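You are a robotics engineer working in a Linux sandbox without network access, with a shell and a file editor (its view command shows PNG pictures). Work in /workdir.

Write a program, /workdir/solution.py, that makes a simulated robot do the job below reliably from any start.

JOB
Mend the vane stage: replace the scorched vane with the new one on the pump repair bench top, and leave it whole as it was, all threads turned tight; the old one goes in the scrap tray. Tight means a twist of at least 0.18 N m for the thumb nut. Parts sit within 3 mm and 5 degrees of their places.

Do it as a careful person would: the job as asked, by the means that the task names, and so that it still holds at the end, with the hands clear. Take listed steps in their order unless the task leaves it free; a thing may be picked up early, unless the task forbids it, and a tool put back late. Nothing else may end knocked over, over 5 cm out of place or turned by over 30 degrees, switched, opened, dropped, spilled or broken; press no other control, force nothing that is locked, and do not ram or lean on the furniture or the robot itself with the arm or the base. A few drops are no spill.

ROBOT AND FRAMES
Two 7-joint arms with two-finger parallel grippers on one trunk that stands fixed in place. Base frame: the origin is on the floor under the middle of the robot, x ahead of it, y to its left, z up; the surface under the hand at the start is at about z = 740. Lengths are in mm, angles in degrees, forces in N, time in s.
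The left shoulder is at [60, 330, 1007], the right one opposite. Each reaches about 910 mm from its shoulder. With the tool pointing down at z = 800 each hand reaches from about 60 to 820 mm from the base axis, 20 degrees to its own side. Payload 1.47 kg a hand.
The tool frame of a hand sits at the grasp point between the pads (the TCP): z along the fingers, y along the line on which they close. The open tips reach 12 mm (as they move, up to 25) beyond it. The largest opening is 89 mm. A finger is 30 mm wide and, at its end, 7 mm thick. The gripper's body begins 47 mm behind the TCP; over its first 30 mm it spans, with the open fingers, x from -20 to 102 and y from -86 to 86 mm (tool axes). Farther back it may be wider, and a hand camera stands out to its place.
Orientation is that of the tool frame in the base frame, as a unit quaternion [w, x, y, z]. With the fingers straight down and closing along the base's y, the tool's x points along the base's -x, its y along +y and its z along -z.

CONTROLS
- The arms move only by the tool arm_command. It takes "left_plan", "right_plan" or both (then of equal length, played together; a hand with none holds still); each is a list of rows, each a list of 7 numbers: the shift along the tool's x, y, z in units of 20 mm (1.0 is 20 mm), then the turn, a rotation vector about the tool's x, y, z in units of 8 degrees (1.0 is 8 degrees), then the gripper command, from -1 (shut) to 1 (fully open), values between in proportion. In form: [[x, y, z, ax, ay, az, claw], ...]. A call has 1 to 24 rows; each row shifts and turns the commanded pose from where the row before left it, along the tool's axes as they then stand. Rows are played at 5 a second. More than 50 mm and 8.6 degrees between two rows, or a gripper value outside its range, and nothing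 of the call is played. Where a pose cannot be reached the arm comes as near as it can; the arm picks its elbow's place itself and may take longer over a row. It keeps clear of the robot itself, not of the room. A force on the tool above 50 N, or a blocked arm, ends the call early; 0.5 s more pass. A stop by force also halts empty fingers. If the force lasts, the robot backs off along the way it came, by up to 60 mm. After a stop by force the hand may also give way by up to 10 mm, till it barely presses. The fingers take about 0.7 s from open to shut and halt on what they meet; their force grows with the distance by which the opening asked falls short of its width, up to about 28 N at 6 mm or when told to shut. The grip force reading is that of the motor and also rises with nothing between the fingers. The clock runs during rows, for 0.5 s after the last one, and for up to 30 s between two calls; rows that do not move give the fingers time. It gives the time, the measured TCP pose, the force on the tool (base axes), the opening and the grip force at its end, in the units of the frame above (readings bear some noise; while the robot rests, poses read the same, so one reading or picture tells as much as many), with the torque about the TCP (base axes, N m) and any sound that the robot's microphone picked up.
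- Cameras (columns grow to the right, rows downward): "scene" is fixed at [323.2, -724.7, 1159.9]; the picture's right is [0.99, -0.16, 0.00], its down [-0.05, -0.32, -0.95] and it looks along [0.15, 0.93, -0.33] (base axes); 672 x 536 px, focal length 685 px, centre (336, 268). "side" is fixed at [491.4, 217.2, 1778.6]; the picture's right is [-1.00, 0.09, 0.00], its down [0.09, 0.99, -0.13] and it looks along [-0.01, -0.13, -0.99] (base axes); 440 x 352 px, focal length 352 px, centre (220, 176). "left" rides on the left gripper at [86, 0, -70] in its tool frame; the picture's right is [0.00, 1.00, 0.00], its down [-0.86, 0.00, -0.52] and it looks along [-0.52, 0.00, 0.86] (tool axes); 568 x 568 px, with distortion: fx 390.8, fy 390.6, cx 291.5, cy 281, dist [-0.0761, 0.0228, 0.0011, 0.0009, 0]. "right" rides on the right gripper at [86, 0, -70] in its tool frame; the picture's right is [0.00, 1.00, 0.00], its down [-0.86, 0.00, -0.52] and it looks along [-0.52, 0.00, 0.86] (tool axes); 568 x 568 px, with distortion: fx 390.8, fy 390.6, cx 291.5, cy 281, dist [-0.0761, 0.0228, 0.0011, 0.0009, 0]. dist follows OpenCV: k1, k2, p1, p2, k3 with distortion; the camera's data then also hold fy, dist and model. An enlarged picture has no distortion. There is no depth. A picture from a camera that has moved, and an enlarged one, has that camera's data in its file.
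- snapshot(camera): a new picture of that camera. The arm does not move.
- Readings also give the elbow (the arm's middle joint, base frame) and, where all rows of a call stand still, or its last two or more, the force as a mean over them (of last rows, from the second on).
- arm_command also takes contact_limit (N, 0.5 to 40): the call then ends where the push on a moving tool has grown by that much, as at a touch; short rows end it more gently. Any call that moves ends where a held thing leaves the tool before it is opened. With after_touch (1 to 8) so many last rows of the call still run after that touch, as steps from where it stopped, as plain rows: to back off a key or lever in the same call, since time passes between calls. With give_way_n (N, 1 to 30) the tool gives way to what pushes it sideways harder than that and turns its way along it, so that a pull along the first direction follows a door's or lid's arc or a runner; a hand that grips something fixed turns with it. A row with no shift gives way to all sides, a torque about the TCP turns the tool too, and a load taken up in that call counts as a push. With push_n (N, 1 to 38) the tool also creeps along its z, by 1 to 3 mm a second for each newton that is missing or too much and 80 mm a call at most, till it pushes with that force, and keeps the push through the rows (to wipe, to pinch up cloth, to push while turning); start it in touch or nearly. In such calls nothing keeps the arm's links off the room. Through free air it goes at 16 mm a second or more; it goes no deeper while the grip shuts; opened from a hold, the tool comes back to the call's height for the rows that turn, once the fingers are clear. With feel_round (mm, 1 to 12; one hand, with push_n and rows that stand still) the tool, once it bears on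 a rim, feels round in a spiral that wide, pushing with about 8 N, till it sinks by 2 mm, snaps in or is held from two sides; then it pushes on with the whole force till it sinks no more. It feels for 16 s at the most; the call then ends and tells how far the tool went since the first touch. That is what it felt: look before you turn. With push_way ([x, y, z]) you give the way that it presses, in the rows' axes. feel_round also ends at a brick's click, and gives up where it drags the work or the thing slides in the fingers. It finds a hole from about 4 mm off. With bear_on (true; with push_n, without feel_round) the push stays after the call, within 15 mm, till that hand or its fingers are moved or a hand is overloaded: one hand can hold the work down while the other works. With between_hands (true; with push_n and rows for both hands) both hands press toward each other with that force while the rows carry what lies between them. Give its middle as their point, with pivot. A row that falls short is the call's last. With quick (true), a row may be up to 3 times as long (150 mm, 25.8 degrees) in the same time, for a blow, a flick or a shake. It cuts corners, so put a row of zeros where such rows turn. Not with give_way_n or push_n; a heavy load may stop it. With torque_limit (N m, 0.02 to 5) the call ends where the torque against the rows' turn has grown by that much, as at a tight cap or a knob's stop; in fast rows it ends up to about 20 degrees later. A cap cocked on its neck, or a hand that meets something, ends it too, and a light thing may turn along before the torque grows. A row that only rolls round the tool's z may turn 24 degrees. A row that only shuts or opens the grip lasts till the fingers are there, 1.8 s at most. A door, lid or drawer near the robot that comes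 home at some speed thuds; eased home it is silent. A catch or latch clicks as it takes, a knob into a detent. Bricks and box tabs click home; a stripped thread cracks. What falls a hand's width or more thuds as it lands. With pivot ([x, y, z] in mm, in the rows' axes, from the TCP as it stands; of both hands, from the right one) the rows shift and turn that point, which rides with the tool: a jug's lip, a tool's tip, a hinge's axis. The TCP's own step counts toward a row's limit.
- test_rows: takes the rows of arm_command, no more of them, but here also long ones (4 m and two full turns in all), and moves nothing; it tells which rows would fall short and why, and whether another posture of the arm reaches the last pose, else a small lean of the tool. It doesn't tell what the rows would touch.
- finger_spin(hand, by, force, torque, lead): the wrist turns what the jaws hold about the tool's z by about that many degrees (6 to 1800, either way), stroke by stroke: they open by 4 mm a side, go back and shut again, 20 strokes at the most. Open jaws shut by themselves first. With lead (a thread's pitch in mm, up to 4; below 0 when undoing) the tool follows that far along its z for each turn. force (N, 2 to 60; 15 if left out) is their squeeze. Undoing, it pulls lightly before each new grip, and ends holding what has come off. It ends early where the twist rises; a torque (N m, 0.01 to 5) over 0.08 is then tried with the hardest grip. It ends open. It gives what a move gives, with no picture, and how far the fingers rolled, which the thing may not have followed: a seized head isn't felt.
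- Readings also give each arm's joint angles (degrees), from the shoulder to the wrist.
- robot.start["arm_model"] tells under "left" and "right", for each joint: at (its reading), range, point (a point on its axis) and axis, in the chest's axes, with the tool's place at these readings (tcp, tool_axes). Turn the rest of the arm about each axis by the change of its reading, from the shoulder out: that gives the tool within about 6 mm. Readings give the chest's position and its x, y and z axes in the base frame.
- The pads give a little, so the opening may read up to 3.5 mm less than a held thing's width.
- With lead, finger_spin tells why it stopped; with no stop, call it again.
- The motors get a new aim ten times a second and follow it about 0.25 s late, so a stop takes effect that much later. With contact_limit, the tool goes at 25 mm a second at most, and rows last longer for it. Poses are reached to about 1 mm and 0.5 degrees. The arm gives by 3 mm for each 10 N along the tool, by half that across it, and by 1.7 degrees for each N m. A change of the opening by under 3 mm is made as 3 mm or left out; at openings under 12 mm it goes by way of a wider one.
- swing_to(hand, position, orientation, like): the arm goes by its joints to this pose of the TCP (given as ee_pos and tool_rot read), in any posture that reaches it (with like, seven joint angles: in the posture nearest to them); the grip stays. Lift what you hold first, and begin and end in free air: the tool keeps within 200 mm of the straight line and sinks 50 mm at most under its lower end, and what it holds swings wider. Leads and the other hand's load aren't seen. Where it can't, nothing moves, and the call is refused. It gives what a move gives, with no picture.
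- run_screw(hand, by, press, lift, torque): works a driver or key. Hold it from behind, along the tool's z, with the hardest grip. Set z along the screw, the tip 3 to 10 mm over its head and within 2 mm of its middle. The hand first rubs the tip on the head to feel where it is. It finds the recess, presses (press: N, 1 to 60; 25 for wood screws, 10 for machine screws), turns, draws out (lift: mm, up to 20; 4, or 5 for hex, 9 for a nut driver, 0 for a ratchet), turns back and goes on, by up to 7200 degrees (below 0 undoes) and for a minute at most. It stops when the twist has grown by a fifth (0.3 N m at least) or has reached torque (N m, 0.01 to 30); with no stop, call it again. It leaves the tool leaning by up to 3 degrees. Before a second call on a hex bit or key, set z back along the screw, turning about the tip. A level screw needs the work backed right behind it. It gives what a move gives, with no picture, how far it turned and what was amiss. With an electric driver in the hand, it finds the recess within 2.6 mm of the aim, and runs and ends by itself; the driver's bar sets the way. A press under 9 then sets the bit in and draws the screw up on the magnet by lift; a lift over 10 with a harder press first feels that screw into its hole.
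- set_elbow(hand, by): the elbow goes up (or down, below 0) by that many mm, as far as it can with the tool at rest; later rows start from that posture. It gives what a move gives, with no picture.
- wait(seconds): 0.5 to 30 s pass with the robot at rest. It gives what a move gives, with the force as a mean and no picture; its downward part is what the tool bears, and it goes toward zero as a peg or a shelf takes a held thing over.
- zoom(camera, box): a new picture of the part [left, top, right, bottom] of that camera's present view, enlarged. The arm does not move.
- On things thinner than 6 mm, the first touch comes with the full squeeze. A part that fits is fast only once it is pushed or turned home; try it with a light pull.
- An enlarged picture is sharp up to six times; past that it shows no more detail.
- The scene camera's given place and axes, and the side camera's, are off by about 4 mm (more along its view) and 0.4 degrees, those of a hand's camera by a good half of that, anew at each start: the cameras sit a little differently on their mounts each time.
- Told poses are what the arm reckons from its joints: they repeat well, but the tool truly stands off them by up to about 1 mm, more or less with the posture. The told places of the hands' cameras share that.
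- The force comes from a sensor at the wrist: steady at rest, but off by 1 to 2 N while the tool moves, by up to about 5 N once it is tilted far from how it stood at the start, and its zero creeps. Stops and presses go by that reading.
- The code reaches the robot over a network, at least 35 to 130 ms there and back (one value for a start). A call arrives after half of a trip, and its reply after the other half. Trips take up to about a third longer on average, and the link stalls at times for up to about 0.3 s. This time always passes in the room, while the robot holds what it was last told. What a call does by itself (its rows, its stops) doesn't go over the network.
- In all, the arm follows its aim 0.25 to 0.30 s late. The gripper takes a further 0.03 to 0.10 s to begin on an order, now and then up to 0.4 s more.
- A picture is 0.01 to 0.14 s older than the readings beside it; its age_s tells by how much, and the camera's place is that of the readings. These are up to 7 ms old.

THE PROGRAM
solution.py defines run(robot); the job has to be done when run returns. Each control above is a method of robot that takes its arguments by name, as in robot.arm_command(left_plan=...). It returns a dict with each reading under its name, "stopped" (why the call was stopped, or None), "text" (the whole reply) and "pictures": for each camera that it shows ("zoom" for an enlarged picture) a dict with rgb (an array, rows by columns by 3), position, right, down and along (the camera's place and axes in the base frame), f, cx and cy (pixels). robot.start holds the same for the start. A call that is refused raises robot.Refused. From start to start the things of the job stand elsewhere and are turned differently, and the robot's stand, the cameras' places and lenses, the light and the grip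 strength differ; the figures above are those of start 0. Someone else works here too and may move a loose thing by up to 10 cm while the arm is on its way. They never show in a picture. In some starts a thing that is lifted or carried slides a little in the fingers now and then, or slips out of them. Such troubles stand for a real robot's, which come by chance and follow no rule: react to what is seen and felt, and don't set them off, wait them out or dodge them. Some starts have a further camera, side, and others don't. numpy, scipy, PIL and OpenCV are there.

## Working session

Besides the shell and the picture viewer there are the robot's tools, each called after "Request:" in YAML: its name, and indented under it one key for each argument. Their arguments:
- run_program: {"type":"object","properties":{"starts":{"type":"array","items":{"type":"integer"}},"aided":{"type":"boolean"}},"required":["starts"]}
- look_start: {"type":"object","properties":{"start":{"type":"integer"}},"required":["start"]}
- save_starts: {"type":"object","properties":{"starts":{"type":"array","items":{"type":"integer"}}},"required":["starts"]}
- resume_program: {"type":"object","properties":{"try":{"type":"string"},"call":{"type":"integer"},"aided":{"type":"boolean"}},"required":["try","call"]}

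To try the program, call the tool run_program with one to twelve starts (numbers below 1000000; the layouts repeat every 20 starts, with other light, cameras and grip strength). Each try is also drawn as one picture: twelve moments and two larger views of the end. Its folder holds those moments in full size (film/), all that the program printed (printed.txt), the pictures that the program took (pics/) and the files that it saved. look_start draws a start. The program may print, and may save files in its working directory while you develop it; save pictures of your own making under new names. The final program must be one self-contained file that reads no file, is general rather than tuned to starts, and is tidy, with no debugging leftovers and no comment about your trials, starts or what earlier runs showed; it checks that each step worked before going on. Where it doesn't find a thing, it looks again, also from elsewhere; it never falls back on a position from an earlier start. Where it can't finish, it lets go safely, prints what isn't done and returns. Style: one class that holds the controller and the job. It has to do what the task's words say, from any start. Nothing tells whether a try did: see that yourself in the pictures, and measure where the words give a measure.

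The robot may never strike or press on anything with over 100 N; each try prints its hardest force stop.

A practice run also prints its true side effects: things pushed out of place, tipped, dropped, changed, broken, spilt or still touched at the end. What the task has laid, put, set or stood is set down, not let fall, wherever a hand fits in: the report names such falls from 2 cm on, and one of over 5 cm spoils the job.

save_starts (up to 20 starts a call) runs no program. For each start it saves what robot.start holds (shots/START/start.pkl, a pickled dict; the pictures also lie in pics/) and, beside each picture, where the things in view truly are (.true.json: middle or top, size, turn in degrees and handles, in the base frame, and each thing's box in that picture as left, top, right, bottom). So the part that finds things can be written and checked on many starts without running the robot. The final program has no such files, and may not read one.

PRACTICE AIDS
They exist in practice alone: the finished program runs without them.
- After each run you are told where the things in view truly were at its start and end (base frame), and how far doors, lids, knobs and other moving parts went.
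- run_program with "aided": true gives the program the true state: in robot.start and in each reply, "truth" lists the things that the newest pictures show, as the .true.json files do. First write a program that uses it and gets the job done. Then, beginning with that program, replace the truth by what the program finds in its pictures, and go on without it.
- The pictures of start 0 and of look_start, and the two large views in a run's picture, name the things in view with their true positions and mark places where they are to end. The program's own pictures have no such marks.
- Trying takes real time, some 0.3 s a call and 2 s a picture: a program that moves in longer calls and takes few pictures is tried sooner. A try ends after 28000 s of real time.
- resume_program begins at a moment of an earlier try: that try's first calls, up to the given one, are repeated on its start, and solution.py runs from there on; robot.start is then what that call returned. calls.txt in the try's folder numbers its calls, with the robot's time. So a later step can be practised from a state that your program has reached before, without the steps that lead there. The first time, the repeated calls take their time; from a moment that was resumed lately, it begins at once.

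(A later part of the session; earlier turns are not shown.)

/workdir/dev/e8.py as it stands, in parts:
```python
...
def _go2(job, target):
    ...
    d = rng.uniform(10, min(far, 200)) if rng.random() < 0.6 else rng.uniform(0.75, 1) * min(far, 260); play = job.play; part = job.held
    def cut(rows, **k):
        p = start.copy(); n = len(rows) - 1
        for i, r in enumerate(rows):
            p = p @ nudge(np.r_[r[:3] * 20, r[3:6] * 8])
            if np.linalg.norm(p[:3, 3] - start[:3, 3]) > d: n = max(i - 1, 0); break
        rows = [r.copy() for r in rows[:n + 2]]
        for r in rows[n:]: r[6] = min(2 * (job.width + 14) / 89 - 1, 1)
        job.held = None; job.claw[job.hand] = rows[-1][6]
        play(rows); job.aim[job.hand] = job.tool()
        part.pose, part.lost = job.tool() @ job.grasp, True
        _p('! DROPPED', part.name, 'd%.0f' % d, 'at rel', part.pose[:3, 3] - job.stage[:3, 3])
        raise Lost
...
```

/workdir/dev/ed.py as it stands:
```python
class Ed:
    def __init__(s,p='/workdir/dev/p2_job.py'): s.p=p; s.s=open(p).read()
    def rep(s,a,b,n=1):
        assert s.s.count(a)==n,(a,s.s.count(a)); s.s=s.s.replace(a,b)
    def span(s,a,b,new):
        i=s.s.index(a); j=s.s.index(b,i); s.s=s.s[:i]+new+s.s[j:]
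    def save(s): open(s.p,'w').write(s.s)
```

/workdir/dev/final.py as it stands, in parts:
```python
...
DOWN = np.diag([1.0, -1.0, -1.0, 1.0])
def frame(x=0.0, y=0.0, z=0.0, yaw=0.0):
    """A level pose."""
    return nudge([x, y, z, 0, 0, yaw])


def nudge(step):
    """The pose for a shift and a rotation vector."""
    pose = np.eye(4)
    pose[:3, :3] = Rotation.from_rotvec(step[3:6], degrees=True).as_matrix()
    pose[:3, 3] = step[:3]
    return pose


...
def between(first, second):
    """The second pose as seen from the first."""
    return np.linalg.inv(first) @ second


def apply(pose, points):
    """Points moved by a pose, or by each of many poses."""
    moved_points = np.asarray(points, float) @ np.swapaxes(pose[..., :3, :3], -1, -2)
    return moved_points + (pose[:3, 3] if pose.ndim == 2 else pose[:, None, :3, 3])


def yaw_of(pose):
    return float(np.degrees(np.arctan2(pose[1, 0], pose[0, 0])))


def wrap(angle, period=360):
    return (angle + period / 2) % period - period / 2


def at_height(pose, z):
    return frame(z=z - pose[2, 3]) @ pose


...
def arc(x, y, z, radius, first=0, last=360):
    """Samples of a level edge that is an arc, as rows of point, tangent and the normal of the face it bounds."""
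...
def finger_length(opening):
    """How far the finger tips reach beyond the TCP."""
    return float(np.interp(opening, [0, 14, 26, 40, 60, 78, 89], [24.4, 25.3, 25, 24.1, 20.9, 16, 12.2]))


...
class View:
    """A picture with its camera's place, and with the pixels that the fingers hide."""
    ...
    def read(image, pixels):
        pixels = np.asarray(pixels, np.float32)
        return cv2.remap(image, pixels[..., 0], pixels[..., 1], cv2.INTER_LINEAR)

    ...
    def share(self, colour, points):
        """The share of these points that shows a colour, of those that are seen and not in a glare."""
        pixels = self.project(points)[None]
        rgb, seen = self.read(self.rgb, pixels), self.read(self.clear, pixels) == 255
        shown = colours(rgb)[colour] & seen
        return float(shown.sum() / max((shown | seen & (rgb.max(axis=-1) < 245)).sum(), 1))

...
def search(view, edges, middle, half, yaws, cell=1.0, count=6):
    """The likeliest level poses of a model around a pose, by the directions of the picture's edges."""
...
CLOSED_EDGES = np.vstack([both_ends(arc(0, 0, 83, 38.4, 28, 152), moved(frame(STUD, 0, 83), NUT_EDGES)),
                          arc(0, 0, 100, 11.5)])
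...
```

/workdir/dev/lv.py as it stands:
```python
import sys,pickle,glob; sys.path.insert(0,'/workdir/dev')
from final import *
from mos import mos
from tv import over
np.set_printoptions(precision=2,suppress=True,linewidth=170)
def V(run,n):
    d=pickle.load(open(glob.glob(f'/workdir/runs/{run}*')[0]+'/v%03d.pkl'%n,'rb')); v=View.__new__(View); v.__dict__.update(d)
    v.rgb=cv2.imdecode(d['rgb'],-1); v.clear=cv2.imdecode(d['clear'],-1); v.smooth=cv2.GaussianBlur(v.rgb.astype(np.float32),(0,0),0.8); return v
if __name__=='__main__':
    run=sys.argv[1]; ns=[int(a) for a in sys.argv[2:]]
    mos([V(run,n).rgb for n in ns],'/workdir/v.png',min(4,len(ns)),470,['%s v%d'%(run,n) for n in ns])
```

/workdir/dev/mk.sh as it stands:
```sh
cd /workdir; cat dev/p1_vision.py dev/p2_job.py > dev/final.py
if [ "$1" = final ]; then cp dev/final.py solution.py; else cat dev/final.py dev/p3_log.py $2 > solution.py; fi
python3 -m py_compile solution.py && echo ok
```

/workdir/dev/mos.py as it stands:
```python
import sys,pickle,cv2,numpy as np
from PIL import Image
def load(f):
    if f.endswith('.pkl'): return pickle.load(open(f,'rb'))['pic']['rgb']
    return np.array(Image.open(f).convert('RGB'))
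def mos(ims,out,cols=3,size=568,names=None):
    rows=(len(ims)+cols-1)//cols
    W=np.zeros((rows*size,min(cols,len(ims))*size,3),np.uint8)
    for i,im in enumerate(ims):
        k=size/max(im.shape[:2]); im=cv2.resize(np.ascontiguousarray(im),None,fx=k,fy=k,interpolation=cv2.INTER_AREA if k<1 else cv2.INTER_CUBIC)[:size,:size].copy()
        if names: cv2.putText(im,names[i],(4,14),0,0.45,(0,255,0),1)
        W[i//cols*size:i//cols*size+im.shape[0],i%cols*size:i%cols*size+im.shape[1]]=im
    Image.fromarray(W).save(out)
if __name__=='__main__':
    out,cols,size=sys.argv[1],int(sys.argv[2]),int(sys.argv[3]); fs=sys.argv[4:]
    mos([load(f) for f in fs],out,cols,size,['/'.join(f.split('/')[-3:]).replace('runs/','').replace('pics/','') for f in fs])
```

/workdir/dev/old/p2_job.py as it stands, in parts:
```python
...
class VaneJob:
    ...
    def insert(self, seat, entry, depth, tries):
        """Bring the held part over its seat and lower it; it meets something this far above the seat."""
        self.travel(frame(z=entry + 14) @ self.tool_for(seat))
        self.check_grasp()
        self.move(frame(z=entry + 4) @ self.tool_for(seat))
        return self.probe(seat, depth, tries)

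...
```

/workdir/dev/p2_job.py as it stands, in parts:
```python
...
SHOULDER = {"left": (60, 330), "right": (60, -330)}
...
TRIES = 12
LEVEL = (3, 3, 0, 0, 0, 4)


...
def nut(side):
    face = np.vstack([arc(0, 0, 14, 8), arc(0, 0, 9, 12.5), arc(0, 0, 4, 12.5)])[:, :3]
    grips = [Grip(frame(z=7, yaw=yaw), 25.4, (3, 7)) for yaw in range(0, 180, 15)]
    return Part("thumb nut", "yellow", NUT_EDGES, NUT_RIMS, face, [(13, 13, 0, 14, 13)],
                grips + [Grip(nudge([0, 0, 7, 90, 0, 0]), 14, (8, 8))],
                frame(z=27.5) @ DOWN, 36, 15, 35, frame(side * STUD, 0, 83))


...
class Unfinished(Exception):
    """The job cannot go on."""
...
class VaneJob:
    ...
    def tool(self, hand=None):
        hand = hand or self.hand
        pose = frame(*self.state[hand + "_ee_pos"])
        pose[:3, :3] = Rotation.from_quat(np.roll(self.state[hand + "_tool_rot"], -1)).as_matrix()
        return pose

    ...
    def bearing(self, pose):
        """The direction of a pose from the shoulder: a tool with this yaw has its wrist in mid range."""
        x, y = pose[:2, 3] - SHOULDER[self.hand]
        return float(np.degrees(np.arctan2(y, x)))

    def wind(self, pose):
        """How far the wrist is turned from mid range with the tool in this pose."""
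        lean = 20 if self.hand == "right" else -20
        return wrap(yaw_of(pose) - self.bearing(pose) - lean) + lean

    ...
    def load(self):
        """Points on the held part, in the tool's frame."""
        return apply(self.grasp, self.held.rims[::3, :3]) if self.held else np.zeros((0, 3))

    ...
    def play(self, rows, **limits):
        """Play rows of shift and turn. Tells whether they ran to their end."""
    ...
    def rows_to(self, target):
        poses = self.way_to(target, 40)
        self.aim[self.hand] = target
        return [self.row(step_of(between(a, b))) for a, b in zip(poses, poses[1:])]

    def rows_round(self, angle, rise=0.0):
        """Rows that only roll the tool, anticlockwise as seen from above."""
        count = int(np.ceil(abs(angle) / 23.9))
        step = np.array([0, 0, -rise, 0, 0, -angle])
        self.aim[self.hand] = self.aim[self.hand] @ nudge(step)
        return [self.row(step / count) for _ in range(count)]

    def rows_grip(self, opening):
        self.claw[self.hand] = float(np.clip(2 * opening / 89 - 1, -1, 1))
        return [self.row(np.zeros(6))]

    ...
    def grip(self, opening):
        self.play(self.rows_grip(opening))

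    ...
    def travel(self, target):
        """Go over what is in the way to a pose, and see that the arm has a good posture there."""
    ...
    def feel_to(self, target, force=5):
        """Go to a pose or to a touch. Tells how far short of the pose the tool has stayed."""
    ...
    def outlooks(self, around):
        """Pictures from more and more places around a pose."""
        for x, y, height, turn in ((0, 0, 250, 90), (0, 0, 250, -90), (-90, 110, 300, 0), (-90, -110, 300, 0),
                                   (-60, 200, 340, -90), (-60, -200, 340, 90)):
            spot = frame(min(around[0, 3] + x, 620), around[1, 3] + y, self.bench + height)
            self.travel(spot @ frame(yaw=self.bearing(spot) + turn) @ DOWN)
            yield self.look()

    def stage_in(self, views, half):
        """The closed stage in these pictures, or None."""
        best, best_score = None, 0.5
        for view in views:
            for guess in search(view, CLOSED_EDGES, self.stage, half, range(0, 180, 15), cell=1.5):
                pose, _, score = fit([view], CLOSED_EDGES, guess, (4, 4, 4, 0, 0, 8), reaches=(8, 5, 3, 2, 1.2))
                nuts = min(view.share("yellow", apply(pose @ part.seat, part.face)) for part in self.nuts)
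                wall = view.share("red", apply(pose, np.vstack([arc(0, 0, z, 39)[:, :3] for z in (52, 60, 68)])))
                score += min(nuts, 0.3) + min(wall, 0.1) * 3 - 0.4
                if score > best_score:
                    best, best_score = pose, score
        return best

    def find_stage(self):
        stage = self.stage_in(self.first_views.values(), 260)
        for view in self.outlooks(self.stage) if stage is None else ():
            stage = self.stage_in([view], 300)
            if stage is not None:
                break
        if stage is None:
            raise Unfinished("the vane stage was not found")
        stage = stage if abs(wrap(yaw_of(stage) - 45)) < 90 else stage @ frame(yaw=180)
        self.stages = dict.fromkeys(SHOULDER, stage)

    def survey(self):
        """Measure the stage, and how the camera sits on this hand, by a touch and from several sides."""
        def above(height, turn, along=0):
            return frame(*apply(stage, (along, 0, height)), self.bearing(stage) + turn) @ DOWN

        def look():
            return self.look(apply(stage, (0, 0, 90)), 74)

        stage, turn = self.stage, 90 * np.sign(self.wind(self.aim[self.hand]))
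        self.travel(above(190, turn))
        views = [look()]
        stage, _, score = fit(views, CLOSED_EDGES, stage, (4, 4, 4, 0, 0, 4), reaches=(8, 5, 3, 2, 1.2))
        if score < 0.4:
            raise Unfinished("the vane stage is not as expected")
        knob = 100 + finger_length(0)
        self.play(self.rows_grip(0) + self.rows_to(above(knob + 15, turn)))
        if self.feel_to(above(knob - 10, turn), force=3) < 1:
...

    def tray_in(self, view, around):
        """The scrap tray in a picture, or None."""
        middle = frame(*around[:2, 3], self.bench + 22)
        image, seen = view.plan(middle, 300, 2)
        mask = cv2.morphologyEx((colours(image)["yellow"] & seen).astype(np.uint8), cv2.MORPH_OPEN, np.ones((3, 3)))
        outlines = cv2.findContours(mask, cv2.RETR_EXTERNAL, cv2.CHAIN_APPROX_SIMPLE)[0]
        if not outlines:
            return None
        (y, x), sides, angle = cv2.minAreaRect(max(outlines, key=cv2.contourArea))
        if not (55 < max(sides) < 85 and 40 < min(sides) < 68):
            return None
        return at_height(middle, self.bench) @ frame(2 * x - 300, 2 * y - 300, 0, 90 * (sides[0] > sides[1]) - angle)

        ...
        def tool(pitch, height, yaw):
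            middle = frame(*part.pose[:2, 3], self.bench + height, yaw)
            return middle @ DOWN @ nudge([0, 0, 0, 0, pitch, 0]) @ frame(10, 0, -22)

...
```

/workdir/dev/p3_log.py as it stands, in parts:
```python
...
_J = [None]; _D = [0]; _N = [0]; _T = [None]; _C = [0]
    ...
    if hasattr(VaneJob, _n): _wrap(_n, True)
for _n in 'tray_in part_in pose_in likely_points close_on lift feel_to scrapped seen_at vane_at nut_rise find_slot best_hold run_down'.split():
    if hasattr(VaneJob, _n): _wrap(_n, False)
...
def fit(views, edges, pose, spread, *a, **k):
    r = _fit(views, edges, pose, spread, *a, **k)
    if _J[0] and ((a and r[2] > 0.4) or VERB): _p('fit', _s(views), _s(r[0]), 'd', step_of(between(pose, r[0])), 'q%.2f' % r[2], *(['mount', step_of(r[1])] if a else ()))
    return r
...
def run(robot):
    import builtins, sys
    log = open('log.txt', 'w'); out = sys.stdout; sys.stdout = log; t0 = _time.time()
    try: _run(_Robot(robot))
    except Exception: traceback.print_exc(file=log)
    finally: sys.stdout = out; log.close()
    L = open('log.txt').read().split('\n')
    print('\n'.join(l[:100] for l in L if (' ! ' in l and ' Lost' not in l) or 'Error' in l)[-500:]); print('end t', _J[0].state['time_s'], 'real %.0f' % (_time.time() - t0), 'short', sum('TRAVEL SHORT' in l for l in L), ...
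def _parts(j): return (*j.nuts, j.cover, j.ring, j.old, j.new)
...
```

View /workdir/v.png

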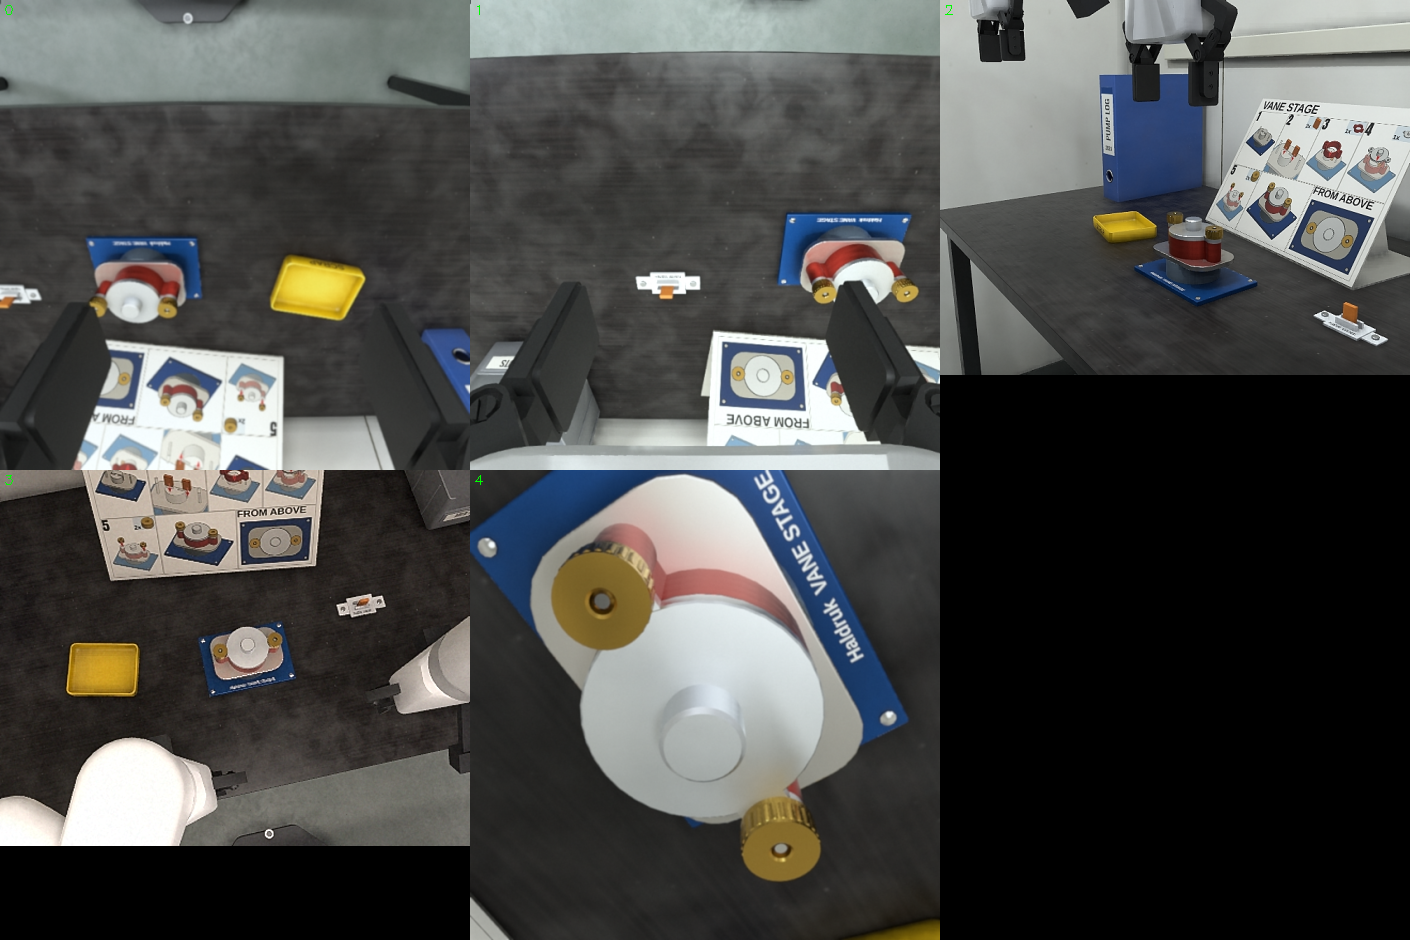

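```bash
cd /workdir; cat dev/tv.py | head -30; python3 - <<'E'
import sys; sys.path.insert(0,'dev')
from lv import *
v=V('040_start36',1)
st=v.stage
for reaches in [(8,5,3,2,1.2),(5,3,2,1.2),(8,8,5,5,3,2,1.2)]:
    p,_,s=fit([v],CLOSED_EDGES,st,(4,4,4,0,0,4),reaches=reaches); print(reaches,p[:3,3],yaw_of(p),s)
p,_,s=fit([v],CLOSED_EDGES,frame(596,0,740,90),(4,4,4,0,0,4),reaches=(3,2,1.2)); print(p[:3,3],yaw_of(p),s)
for g in search(v,CLOSED_EDGES,st,15,range(-6,7,3),count=3):
    p,_,s=fit([v],CLOSED_EDGES,g,(4,4,4,0,0,4),reaches=(5,3,2,1.2)); print(g[:3,3],p[:3,3],yaw_of(p),s)
E
```

```text
import sys,pickle,time; sys.path.insert(0,'dev')
from p1_vision import *
from mos import mos
np.set_printoptions(precision=2,suppress=True,linewidth=160)
def toolpose(st,h):
    q=st[h+'_tool_rot'];T=np.eye(4);T[:3,:3]=Rotation.from_quat([q[1],q[2],q[3],q[0]]).as_matrix();T[:3,3]=st[h+'_ee_pos'];return T
def load(f,h='right',mount=np.eye(4)):
    d=pickle.load(open(f,'rb'));T=toolpose(d['st'],h)
    v=View(d['pic'],mount,T,d['st'][h+'_grip_width']);v.tool=T;v.truth=d.get('truth');return v
def over(v,edges=None,k=2,shift=np.eye(4)):
    im=cv2.resize(v.rgb,None,fx=k,fy=k,interpolation=cv2.INTER_CUBIC)
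    cs,_=cv2.findContours(cv2.resize(v.clear,None,fx=k,fy=k,interpolation=0),cv2.RETR_LIST,cv2.CHAIN_APPROX_NONE);cv2.drawContours(im,cs,-1,(255,0,255),1)
    if edges is not None:
        for p in v.project(edges[:,:3],shift): cv2.circle(im,(int((p[0]+.5)*k),int((p[1]+.5)*k)),1,(0,255,0),-1)
    return im
if __name__=='__main__':
    ims=[]
    LV=(3,3,0,0,0,4);F6=(3,3,3,4,4,4)
    for f,e,p,sp in [('002_start0/s1z',CLOSED_EDGES,frame(446,50,740,90),LV),('008_start0/a0',COVER_EDGES,frame(0,0,-35),F6),('009_start0/a0',RING_EDGES,frame(0,0,-26),F6),('009_start0/a3',OPEN_EDGES,frame(446,50,740,90),LV),('008_start0/a1',COVER_EDGES,None,LV),('002_start0/v1',VANE_EDGES,frame(506,-200,744,90),LV)]:
        v=load('runs/'+f+'.pkl');t=time.time()
        if p is None: p=search(v,e,frame(*v.tool[:2,3],740),120,np.arange(0,180,5))[0];print(step_of(p),time.time()-t)
        if sp is F6: p=v.tool@DOWN@p
        P,_,q=fit([v],e,p,sp);print(f,step_of(between(p,P)),round(q,2),time.time()-t)
        ims.append(over(v,moved(P,e)))
    mos(ims,'v.png',3,660)
(8, 5, 3, 2, 1.2) [594.16  -6.81 742.23] 87.41346924481735 0.2565217391304348
(5, 3, 2, 1.2) [594.12  -6.57 741.91] 87.46306861242465 0.2565217391304348
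(8, 8, 5, 5, 3, 2, 1.2) [594.07  -6.93 742.41] 87.3711648984396 0.2565217391304348
[596.84  -2.65 747.61] 88.87248566169197 0.3391304347826087
[598.99   0.08 736.51] [598.21  -1.2  747.91] 89.76176118076914 0.8260869565217391
[604.05   8.04 736.51] [598.22  -1.19 747.9 ] 89.75991789270601 0.8173913043478261
[607.99   0.01 736.51] [598.22  -1.2  747.91] 89.75663337446913 0.8260869565217391
```

```bash
cd /workdir; grep -h "mount" runs/039_*/log.txt runs/040_*/log.txt runs/032_*/log.txt | sed 's/.* q/q/' | awk '{print}' | head -70
```

```text
q0.92 mount [-0.58 -0.55 -0.12  0.13  0.03 -0.44]
q0.95 mount [ 0.62  1.69  0.93  0.03 -0.22 -0.16]
q0.87 mount [-0.32 -2.72  1.69 -0.01  0.21  0.03]
q0.93 mount [-2.41  1.23 -1.71 -0.04  0.16  0.1 ]
q0.86 mount [-0.77 -0.83  3.06  0.13  0.03 -0.39]
q0.94 mount [ 0.6   0.54 -2.54 -0.08 -0.06  0.52]
q0.54 mount [ 5.85 -1.81 -0.42  0.08 -2.21  3.56]
q0.90 mount [ 0.93  1.42  0.61  0.18 -0.04  0.1 ]
q0.94 mount [ 0.94  2.85 -1.3  -0.06 -0.18  0.01]
q0.94 mount [-1.27  0.09 -1.92  0.18  0.12  0.04]
q0.91 mount [ 0.36  0.16  3.27 -0.01 -0.07  0.1 ]
q0.93 mount [-0.18  2.03 -7.93 -0.08 -0.02  0.07]
q0.94 mount [ 0.05  0.26  1.97 -0.19  0.1  -0.01]
q0.91 mount [-0.78  1.27 -2.2   0.19  0.16 -0.19]
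q0.92 mount [-2.68 -3.51 -0.79  0.02  0.   -0.01]
q0.94 mount [ 3.41 -0.58 -2.11  0.01 -0.08  0.03]
q0.92 mount [-2.67  0.68 -1.73 -0.04  0.25 -0.  ]
q0.91 mount [ 0.21 -1.02 -1.45  0.16  0.42 -0.35]
q0.93 mount [ 0.43 -1.01 -3.71 -0.01  0.1   0.04]
q0.91 mount [-0.95  0.28 -4.22 -0.06 -0.27 -0.42]
q0.89 mount [ 0.44 -0.51 -2.92  0.14  0.18  0.12]
q0.90 mount [ 1.19  0.33  4.89 -0.12 -0.2   0.04]
q0.91 mount [ 0.48  1.66 -1.22  0.09  0.13  0.41]
q0.94 mount [-0.31  1.   -4.21  0.16 -0.2   0.06]
q0.88 mount [ 1.87  0.08  0.13  0.18  0.13 -0.17]
q0.90 mount [ 1.52  1.18  2.44  0.   -0.31  0.08]
q0.92 mount [ 1.14 -0.02  3.02  0.04 -0.15  0.15]
q0.95 mount [-2.2  -1.95 -0.11 -0.03  0.05 -0.35]
q0.93 mount [-1.5  -0.61 -1.51  0.32  0.12 -0.15]
q0.92 mount [-0.81  2.32  2.09  0.16 -0.01 -0.08]
q0.92 mount [ 0.66  0.56  0.64  0.02  0.21 -0.03]
q0.93 mount [0.46 2.54 1.85 0.05 0.03 0.07]
q0.91 mount [ 0.12 -1.7   0.7  -0.21  0.18 -0.25]
q0.92 mount [ 1.89 -0.59 -3.39  0.02 -0.13 -0.14]
q0.93 mount [ 1.22  1.26 -4.53 -0.15 -0.14 -0.01]
q0.92 mount [ 1.93  0.08 -0.26 -0.23 -0.08  0.02]
q0.92 mount [-3.07  0.4  -2.88 -0.14  0.03 -0.35]
q0.94 mount [ 0.22 -0.12  1.26 -0.03 -0.24 -0.01]
q0.86 mount [ 0.63 -1.68  1.27  0.    0.22 -0.34]
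q0.90 mount [ 0.65 -0.19 -3.37 -0.03  0.05 -0.14]
q0.87 mount [ 0.81 -0.46  3.58 -0.02 -0.19 -0.4 ]
q0.95 mount [ 0.3  -2.03 -3.44 -0.12  0.42  0.14]
q0.91 mount [ 1.18  1.1   3.9   0.02  0.04 -0.17]
q0.96 mount [ 1.34  0.44 -5.24  0.04  0.15 -0.08]
q0.90 mount [ 0.63  0.79 -0.45 -0.21 -0.13 -0.05]
q0.85 mount [ 3.14  1.06  0.   -0.12  0.16 -0.21]
q0.90 mount [-1.57  0.81 -2.2  -0.15 -0.1   0.23]
q0.95 mount [-0.16 -0.73 -1.04  0.15  0.14 -0.37]
q0.93 mount [-1.35 -0.32 -4.39  0.03  0.14  0.08]
q0.93 mount [-2.21 -0.01 -1.88 -0.1  -0.19  0.08]
q0.89 mount [ 0.51 -1.56  4.68  0.11  0.22 -0.22]
q0.91 mount [-0.67  1.19 -1.08 -0.38  0.1   0.18]
q0.84 mount [-0.19  0.05 -3.81  0.09  0.29 -0.05]
q0.91 mount [ 0.09  1.06 -1.02 -0.11  0.23 -0.24]
q0.92 mount [-1.14 -0.56 -2.   -0.11 -0.02 -0.09]
q0.93 mount [ 1.15  0.09 -4.74 -0.06  0.41 -0.02]
q0.93 mount [ 0.98 -2.41 -3.42 -0.23  0.24 -0.  ]
q0.93 mount [ 1.47  0.14 -1.29 -0.02  0.06  0.12]
q0.92 mount [-2.53 -0.59 -4.8  -0.33 -0.15 -0.14]
q0.92 mount [ 1.44  0.79 -4.11 -0.17 -0.32 -0.26]
q0.91 mount [ 0.33 -0.51 -0.33 -0.13  0.08  0.07]
q0.92 mount [-0.31  0.99 -3.91  0.01 -0.03 -0.35]
```

```bash
cd /workdir; tail -32 runs/040_start37/log.txt | cut -c1-220
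```

```text
         ~~~~^^^^^^^^^^^^^^^
  File "solution.py", line 1657, in run
    VaneJob(robot).mend()
    ~~~~~~~~~~~~~~~~~~~^^
  File "solution.py", line 1647, in mend
    step(*parts)
    ~~~~^^^^^^^^
  File "solution.py", line 1686, in g
    try: r = f(self, *a, **k)
             ~^^^^^^^^^^^^^^^
  File "solution.py", line 1547, in take_out_vane
    self.scrap()
    ~~~~~~~~~~^^
  File "solution.py", line 1686, in g
    try: r = f(self, *a, **k)
             ~^^^^^^^^^^^^^^^
  File "solution.py", line 1489, in scrap
    if gap(tray, self.tray) < 10 and self.travel(frame(z=LOOSE + 7) @ tool):
                                     ~~~~~~~~~~~^^^^^^^^^^^^^^^^^^^^^^^^^^^
  File "solution.py", line 1699, in _travel2
    r = _travel(self, t)
  File "solution.py", line 740, in travel
    arrived = self.go_over(target)
  File "solution.py", line 1794, in _go2
    try: return _go(job, target)
                ~~~^^^^^^^^^^^^^
  File "solution.py", line 711, in go_over
    arrived = self.play([row for row in rows if abs(row[:6]).max() > 1e-4])
  File "solution.py", line 1788, in cut
    job.held = None; job.claw[job.hand] = rows[-1][6]
                                          ~~~~^^^^
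IndexError: list index out of range
```

```bash
cd /workdir; grep  "mount" runs/039_*/log.txt runs/040_*/log.txt | grep -E "q0.5|q0.4|-7.9" | cut -c1-200; nproc
```

```text
runs/039_start13/log.txt:  26.2 fit (v1,v2,v3,v4,v5,v6) <447.6 1.0 740.3 y85.8> d [-1.96  0.78  0.    0.    0.   -4.13] q0.54 mount [ 5.85 -1.81 -0.42  0.08 -2.21  3.56]
runs/039_start17/log.txt:  56.3 fit (v7,v8,v9,v10,v11,v12) <445.3 100.8 739.9 y90.0> d [ 0.92  1.49  0.    0.    0.   -0.17] q0.93 mount [-0.18  2.03 -7.93 -0.08 -0.02  0.07]
2
```

```bash
cd /workdir; cat > dev/t6.py <<'E'
import sys,time,copy; sys.path.insert(0,'/workdir/dev')
from lv import *
import glob
from multiprocessing import Pool
def one(view, stage, half=20):
    return max((fit([view], CLOSED_EDGES, guess, (4,4,4,0,0,4), reaches=(5,3,2,1.2)) for guess in search(view, CLOSED_EDGES, stage, half, range(-6,7,3), count=3)), key=lambda r: r[2])
def job(a):
    run,first,seed=a
    try: views=[V(run,n) for n in range(first,first+6)]
    except Exception: return None
    tr=[t for t in views[0].truth if t['name']=='end cover'][0]['centre']
    rng=np.random.default_rng(seed+hash(run)%1000)
    extra=nudge(rng.normal(0,1,6)*(1.3,1.3,3,.15,.15,.15))
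    for v in views: v.pose=v.pose@extra
    st0=frame(tr[0]+rng.normal(0,4),tr[1]+rng.normal(0,4),740+rng.normal(0,4),90+rng.normal(0,1))
    t=time.time()
    p,_,s1=one(views[0],st0)
    dz=p[2,3]-740
    st=at_height(p,740)
    out=[]
    r=fit(views,CLOSED_EDGES,st,(3,3,0,0,0,4),(2.5,2.5,3,.4,.4,.4),reaches=(5,3,2,1.2,.7,.5)); out.append(r[2])
    for v in views: v.pose=v.pose@frame(z=dz/0.86)
    st=st@between(st,frame(*((views[0].pose[:3,2]*dz/0.86)*(1,1,0)))@st)
    r=fit(views,CLOSED_EDGES,st,(3,3,0,0,0,4),(2.5,2.5,3,.4,.4,.4),reaches=(5,3,2,1.2,.7,.5)); out.append(r[2])
    a=fit(views,CLOSED_EDGES,st,(3,3,0,0,0,0),(2.5,2.5,3,0,0,0),reaches=(8,5,3,2))
    for v in views: v.pose=v.pose@a[1]
    r=fit(views,CLOSED_EDGES,a[0],(3,3,0,0,0,4),(2.5,2.5,3,.4,.4,.4),reaches=(2,1.2,.7,.5)); out.append(r[2])
    return (s1,dz,*out,time.time()-t)
if __name__=='__main__':
    runs=[r.split('/')[-1]+'/' for r in sorted(glob.glob('/workdir/runs/039_*')+glob.glob('/workdir/runs/040_*'))]
    jobs=[(r,f,s) for r in runs for f in (1,7) for s in (0,1)]
    R=[r for r in Pool(2).map(job,jobs) if r]
    R=np.array(R); print(len(R)); print('min s1',np.sort(R[:,0])[:5],'dz',R[:,1].std(),abs(R[:,1]).max())
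    for k in (2,3,4): print(k,np.sort(R[:,k])[:12])
    print(R[:,5].mean())
E
OMP_NUM_THREADS=1 python3 dev/t6.py
```

```text
0Traceback (most recent call last):
  File "/workdir/dev/t6.py", line 33, in <module>
    R=np.array(R); print(len(R)); print('min s1',np.sort(R[:,0])[:5],'dz',R[:,1].std(),abs(R[:,1]).max())
                                                         ~^^^^^
IndexError: too many indices for array: array is 1-dimensional, but 2 were indexed
```

```bash
cd /workdir; sed -i "s#{run}\*')\[0\]#{run}')[0] if 0 else (glob.glob(f'/workdir/runs/{run}') or glob.glob(f'/workdir/runs/{run}*'))[0]#" dev/lv.py; python3 - <<'E'
s=open('/workdir/dev/lv.py').read()
i=s.index("    d=pickle.load"); j=s.index("v=View.__new__")
s=s[:i]+"    d=pickle.load(open((glob.glob(f'/workdir/runs/{run}') or glob.glob(f'/workdir/runs/{run}*'))[0]+'/v%03d.pkl'%n,'rb')); "+s[j:]
open('/workdir/dev/lv.py','w').write(s)
E
sed -i "s#r.split('/')\[-1\]+'/'#r.split('/')[-1]#" dev/t6.py; OMP_NUM_THREADS=1 python3 dev/t6.py
```

```text
92
min s1 [0.4  0.73 0.74 0.74 0.75] dz 4.053011203301438 14.490200530120774
2 [0.4  0.43 0.43 0.48 0.84 0.85 0.86 0.86 0.86 0.86 0.87 0.87]
3 [0.38 0.45 0.45 0.85 0.85 0.86 0.86 0.86 0.87 0.87 0.87 0.89]
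4 [0.85 0.85 0.86 0.86 0.87 0.87 0.87 0.87 0.88 0.88 0.88 0.88]
1.0250263810157776
```

```bash
cd /workdir; python3 - <<'E'
s=open('/workdir/dev/t6.py').read()
i=s.index("    r=fit(views,CLOSED_EDGES,st,(3,3,0,0,0,4)"); j=s.index("    return (s1")
s=s[:i]+'''    poses=[v.pose for v in views]
    for spread,reaches in (((3,3,0,0,0,0),(8,5,3,2)),((3,3,0,0,0,0),(10,8,5,3,2)),((3,3,0,0,0,1),(8,8,5,5,3,2))):
        for v,p in zip(views,poses): v.pose=p
        a=fit(views,CLOSED_EDGES,st,spread,(2.5,2.5,4,0,0,0),reaches=reaches)
        for v in views: v.pose=v.pose@a[1]
        r=fit(views,CLOSED_EDGES,a[0],(3,3,0,0,0,4),(2.5,2.5,3,.4,.4,.4),reaches=(2,1.2,.7,.5)); out.append(r[2])
'''+s[j:]
s=s.replace("for s in (0,1)","for s in (0,1,2,3)")
open('/workdir/dev/t6.py','w').write(s)
E
OMP_NUM_THREADS=1 python3 dev/t6.py
```

```text
184
min s1 [0.73 0.74 0.74 0.74 0.75] dz 3.715166314408562 11.19757271936237
2 [0.42 0.44 0.84 0.85 0.85 0.85 0.86 0.86 0.86 0.86 0.86 0.86]
3 [0.84 0.84 0.85 0.85 0.86 0.86 0.86 0.86 0.86 0.86 0.87 0.87]
4 [0.85 0.85 0.85 0.85 0.86 0.86 0.86 0.86 0.86 0.87 0.87 0.87]
1.1460548224656477
```

```bash
cd /workdir; python3 - <<'E'
import sys; sys.path.insert(0,'dev')
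from ed import Ed
e=Ed('dev/p2_job.py')
s=open('dev/p2_job.py').read()
i=s.index('    def stage_in(self'); j=s.index('    def tray_in(self')
new='''    def stage_in(self, views, half):
        """The closed stage in these pictures, or None."""
        best, best_score = None, 0.5
        for view in views:
            for guess in search(view, CLOSED_EDGES, self.stage, half, range(0, 180, 15), cell=1.5):
                pose, _, score = fit([view], CLOSED_EDGES, guess, (4, 4, 4, 0, 0, 8), reaches=(8, 5, 3, 2, 1.2))
                nuts = min(view.share("yellow", apply(pose @ part.seat, part.face)) for part in self.nuts)
                wall = view.share("red", apply(pose, np.vstack([arc(0, 0, z, 39)[:, :3] for z in (52, 60, 68)])))
                score += min(nuts, 0.3) + min(wall, 0.1) * 3 - 0.4
                if score > best_score:
                    best, best_score = pose @ frame(yaw=180 * (abs(wrap(yaw_of(pose) - 45)) > 90)), score
        return best

    def find_stage(self):
        stage = self.stage_in(self.first_views.values(), 260)
        for view in self.outlooks(self.stage) if stage is None else ():
            stage = self.stage_in([view], 300)
            if stage is not None:
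                break
        if stage is None:
            raise Unfinished("the vane stage was not found")
        self.stages = dict.fromkeys(SHOULDER, stage)

    def measure(self):
        """Measure the stage, and how the camera sits on this hand, by a touch and from several sides."""
        def above(height, turn, along=0):
            return frame(*apply(stage, (along, 0, height)), self.bearing(stage) + turn) @ DOWN

        def look():
            return self.look(apply(stage, (0, 0, 90)), 74)

        stage, turn, knob = self.stage, 90 * np.sign(self.wind(self.aim[self.hand])), 100 + finger_length(0)
        self.travel(above(190, turn))
        self.grip(89)
        views = [look()]
        stage = self.stage_in(views, 30)
        if stage is None:
            return False
        self.play(self.rows_grip(0) + self.rows_to(above(knob + 20, turn)))
        if self.feel_to(above(knob - 22, turn), force=3) < 1:
            return False
        stage = at_height(stage, self.tool()[2, 3] - knob)
        self.play(self.rows_to(above(140, turn)) + self.rows_grip(89))
        for roll, height, along in ((0, 140, 0), (-turn, 150, -45), (0, 150, 45), (-turn, 140, 0), (0, 190, 0)):
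            turn += roll
            self.play(self.rows_round(roll) + self.rows_to(above(height, turn, along)))
            views.append(look())
        stage, shift, _ = fit(views, CLOSED_EDGES, stage, (3, 3, 0, 0, 0, 1), (2.5, 2.5, 4, 0, 0, 0),
                              reaches=(10, 8, 5, 5, 3, 2))
        for view in views:
            view.pose = view.pose @ shift
        stage, rest, score = fit(views, CLOSED_EDGES, stage, (3, 3, 0, 0, 0, 4), (2.5, 2.5, 3, 0.4, 0.4, 0.4),
                                 reaches=(2, 1.2, 0.7, 0.5))
        if score > 0.6:
            self.stages[self.hand], self.mount[self.hand] = stage, shift @ rest
        return score > 0.6

    def survey(self):
        if not any(self.measure() for _ in range(4)):
            raise Unfinished("the vane stage could not be measured")
        for part in (*self.nuts, self.cover, self.ring):
            part.pose = self.stage @ part.seat

'''
s=s[:i]+new+s[j:]
s=s.replace('LEVEL = (3, 3, 0, 0, 0, 4)\n','')
open('dev/p2_job.py','w').write(s)
s=open('dev/e8.py').read()
s=s.replace("    def cut(rows, **k):\n","    def cut(rows, **k):\n        if not rows: return True\n")
open('dev/e8.py','w').write(s)
s=open('dev/p3_log.py').read()
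s=s.replace("'tray_in part_in","'measure tray_in part_in").replace("'end t', _J[0].state['time_s']","'end t', _J[0] and _J[0].state['time_s']")
open('dev/p3_log.py','w').write(s)
E
grep -n LEVEL dev/p2_job.py; sh dev/mk.sh; cat > /tmp/t.py <<'E'
import sys; sys.path.insert(0,'/workdir/dev')
from lv import *
import glob,time
class J(VaneJob):
    def __init__(s,st): s.hand='left'; s.stages={'left':st}; s.nuts=[nut(-1),nut(1)]
for r in sorted(glob.glob('/workdir/runs/040_*')+glob.glob('/workdir/runs/039_*')):
  r=r.split('/')[-1]
  for n in (1,7):
    try: v=V(r,n)
    except Exception: continue
    tr=[t for t in v.truth if t['name']=='end cover'][0]['centre']
    t=time.time(); p=J(v.stage).stage_in([v],30)
    if p is None: print(r,n,None); continue
    s=fit([v],CLOSED_EDGES,p,(1,1,1,0,0,1),reaches=(1.2,))[2]
    if s<0.75 or abs(yaw_of(p)-90)>1: print(r,n,p[:3,3]-(*tr[:2],740),yaw_of(p),s,time.time()-t)
E
python3 /tmp/t.py
```

```text
ok
040_start24 1 [-0.25 -1.87  0.57] 89.76338014443326 0.7434782608695653 0.27558088302612305
```

```bash
cd /workdir; grep -n "DROPPED" -A70 runs/040_start20/log.txt | cut -c1-210 | head -110
```

```text
39: 288.8   ! DROPPED end cover d98 at rel [-100.17   -0.3    83.04]
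40- 288.8  ! park Lost 
41- 288.8  > recover right end cover
42- 288.8   > seek right end cover
43- 307.6    likely_points (v22,v23,v24,v25) end cover [345.27  48.59 822.74] = ([288.27  54.59 761.7 ],[129.27  90.59 753.7 ],[126.27 -86.41 753.7 ])
44- 326.5    pose_in (v26,v27,v28,v29) end cover [288.27  54.59 761.7 ] = <284.3 55.4 763.6 y-101.8 t0.3,0.0>
45- 326.5   > turn_over right end cover
46- 335.9    TRAVEL SHORT <234.5 100.0 788.4 y48.2 t35.0,-31.3> at <235.4 99.0 806.3 y51.7 t36.2,-28.8> J [55.5, 44.2, 39.6, 100.8, -59.9, 97.8, 68.0]
47- 335.9   turn_over = False
48- 335.9   > pick_up right end cover
49- 335.9    best_hold end cover = (grip77,<279.8 47.6 770.3 y60.2>)
50- 344.2    feel_to <279.7 47.7 815.3 y60.2> = 1.52 at <279.0 48.5 814.1 y60.0 t0.6,-0.1> F [0.0, 0.5, 0.2] w 87.3
51- 348.4    feel_to <279.8 47.6 768.3 y60.2> = 0.05 at <279.3 47.1 768.3 y60.0 t0.6,-0.1> F [0.3, 0.3, 0.7] w 87.3
52- 350.0    close_on end cover <284.3 55.4 763.6 y-101.8 t0.3,0.0> grip77 = True at <279.7 47.1 768.4 y60.0 t0.4,-0.0> F [0.5, 0.0, 0.8] w 77.7
53- 351.2     feel_to <279.8 47.7 782.5 y60.2> 14 = -0.00 at <279.9 47.0 782.5 y60.0 t0.6,-0.1> F [0.2, 0.4, -1.1] w 77.7
54- 351.2    lift = True
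55- 351.2   pick_up = True
56- 351.2   > park right right
57- 357.4    feel_to <276.0 40.5 764.5 y60.2> = 4.16 at <276.0 40.4 768.7 y60.1 t0.6,-0.1> F [-0.2, -0.4, 1.2] w 77.7
58- 357.4    > release right <280.4 48.8 763.9 y-101.7 t0.5,-0.0>
59- 359.5  > recover right end cover
60- 359.5   > seek right end cover
61- 368.0    UNWIND [-32.5, 39.9, 109.5, 123.7, -38.5, 75.3, -96.7] -> [62.3, -9.2, -0.2, 126.3, 0.5, 62.6, -128.0] <256.0 43.9 970.9 y-170.1 t-0.3,0.3>
62- 382.2    likely_points (v30,v31,v32,v33) end cover [280.44  48.83 763.92] = ([280.44  48.83 753.7 ],[121.44 -44.17 745.7 ],[  73.44 -110.17  745.7 ])
63- 401.5    pose_in (v34,v35,v36,v37) end cover [280.44  48.83 753.7 ] = <281.0 48.5 763.8 y-101.9>
64- 401.5   > turn_over right end cover
65- 407.3    TRAVEL SHORT <231.2 93.2 788.4 y-131.9 t34.9,-31.3> at <232.9 91.0 807.5 y-133.6 t32.8,-31.3> J [76.2, 36.7, 11.9, 101.5, -43.0, 86.8, -117.7]
66- 407.3   turn_over = False
67- 407.3   > pick_up right end cover
68- 407.3    best_hold end cover = (grip77,<276.5 40.7 770.4 y60.1>)
69- 416.0    TRAVEL SHORT <276.4 40.8 815.4 y60.1> at <234.9 98.9 820.2 y-155.8 t26.6,-28.9> J [39.1, 47.7, 56.6, 100.3, -59.7, 99.9, -82.0]
70- 416.0   pick_up = False
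71- 416.0  > recover right end cover
72- 416.0   > seek right end cover
73- 423.5    UNWIND [-32.4, 39.7, 109.5, 123.9, -38.6, 75.3, -96.1] -> [61.6, -9.2, 0.8, 126.7, 0.0, 62.2, -127.3] <255.5 44.3 969.3 y-170.2 t0.3,0.3>
74- 437.8    likely_points (v38,v39,v40,v41) end cover [281.01  48.5  763.76] = ([281.01  48.5  761.7 ],[128.01 -86.5  753.7 ],[  62.01 -134.5   745.7 ])
75- 457.2    pose_in (v42,v43,v44,v45) end cover [281.01  48.5  761.7 ] = <281.0 48.5 763.5 y78.1>
76- 457.2   > turn_over right end cover
77- 467.2    feel_to <231.2 93.2 788.4 y48.1 t34.9,-31.3> = 18.65 at <230.7 92.3 807.0 y49.7 t35.5,-30.2> F [0.4, 0.8, -0.2] w 23.5
78- 467.2   turn_over = False
79- 467.2   > pick_up right end cover
80- 467.2    best_hold end cover = (grip77,<277.9 43.2 772.2 y60.1 t-7.3,-12.9>)
81- 475.1    TRAVEL SHORT <283.6 53.4 815.6 y60.1 t-7.3,-12.9> at <284.0 53.8 833.2 y61.7 t-7.3,-12.8> J [22.6, 21.2, 39.9, 116.9, -14.5, 62.6, 9.1]
82- 475.1   pick_up = False
83- 475.1  > recover right end cover
84- 475.1   > seek right end cover
85- 494.6    likely_points (v46,v47,v48,v49) end cover [280.98  48.48 763.54] = ([280.98  48.48 761.7 ],[118.98 -86.52 745.7 ],[  55.98 -137.52  745.7 ])
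86- 513.7    pose_in (v50,v51,v52,v53) end cover [280.98  48.48 761.7 ] = <280.9 48.6 763.6 y-101.9>
87- 513.7   > turn_over right end cover
88- 524.7    feel_to <231.1 93.2 788.4 y48.1 t35.0,-31.3> = 17.29 at <231.4 91.7 805.6 y49.7 t35.5,-30.3> F [0.3, 0.5, -0.2] w 23.5
89- 524.7   turn_over = False
90- 524.7   > pick_up right end cover
91- 524.7    > draw_out right end cover
92- 531.2     TRAVEL SHORT <287.3 59.6 819.6 y60.0 t2.5,4.3> at <289.3 59.9 837.0 y61.1 t2.0,4.5> J [23.3, 6.7, 36.0, 135.5, -5.8, 34.3, 2.4]
93- 533.5     feel_to <287.9 56.8 876.9 y61.1 t2.0,4.5> = -0.02 at <287.5 57.3 876.9 y61.1 t2.1,4.4> F [0.1, 0.1, 0.4] w 0.0
94- 533.5   pick_up = False
95- 533.5  > recover right end cover
96- 533.5   > seek right end cover
97- 553.6    likely_points (v54,v55,v56,v57) end cover [280.93  48.56 763.58] = ([280.93  48.56 761.7 ],[130.93 -77.44 753.7 ],[  64.93 -125.44  745.7 ])
98- 572.9    pose_in (v58,v59,v60,v61) end cover [280.93  48.56 761.7 ] = <281.1 48.5 763.5 y-101.8>
99- 572.9   > turn_over right end cover
100- 583.5    feel_to <231.2 93.1 788.4 y48.2 t35.0,-31.3> = 19.34 at <230.6 92.6 807.7 y49.5 t35.4,-30.4> F [0.1, 0.6, 0.1] w 24.4
101- 583.5   turn_over = False
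102- 583.5   > pick_up right end cover
103- 583.5    best_hold end cover = (grip77,<276.6 40.7 770.1 y60.2>)
104- 591.3    TRAVEL SHORT <276.5 40.7 815.1 y60.2> at <276.8 41.1 833.2 y61.5 t-0.5,0.4> J [15.5, 6.3, 44.0, 135.9, -5.9, 39.5, 2.3]
105- 591.3   pick_up = False
106- 591.3  > recover right end cover
107- 591.3   > seek right end cover
108- 610.4    likely_points (v62,v63,v64,v65) end cover [281.06  48.46 763.5 ] = ([281.06  48.46 761.7 ],[125.06 -26.54 745.7 ],[125.06  54.46 745.7 ])
109- 629.9    pose_in (v66,v67,v68,v69) end cover [281.06  48.46 761.7 ] = <281.0 48.6 763.5 y-101.9>
```

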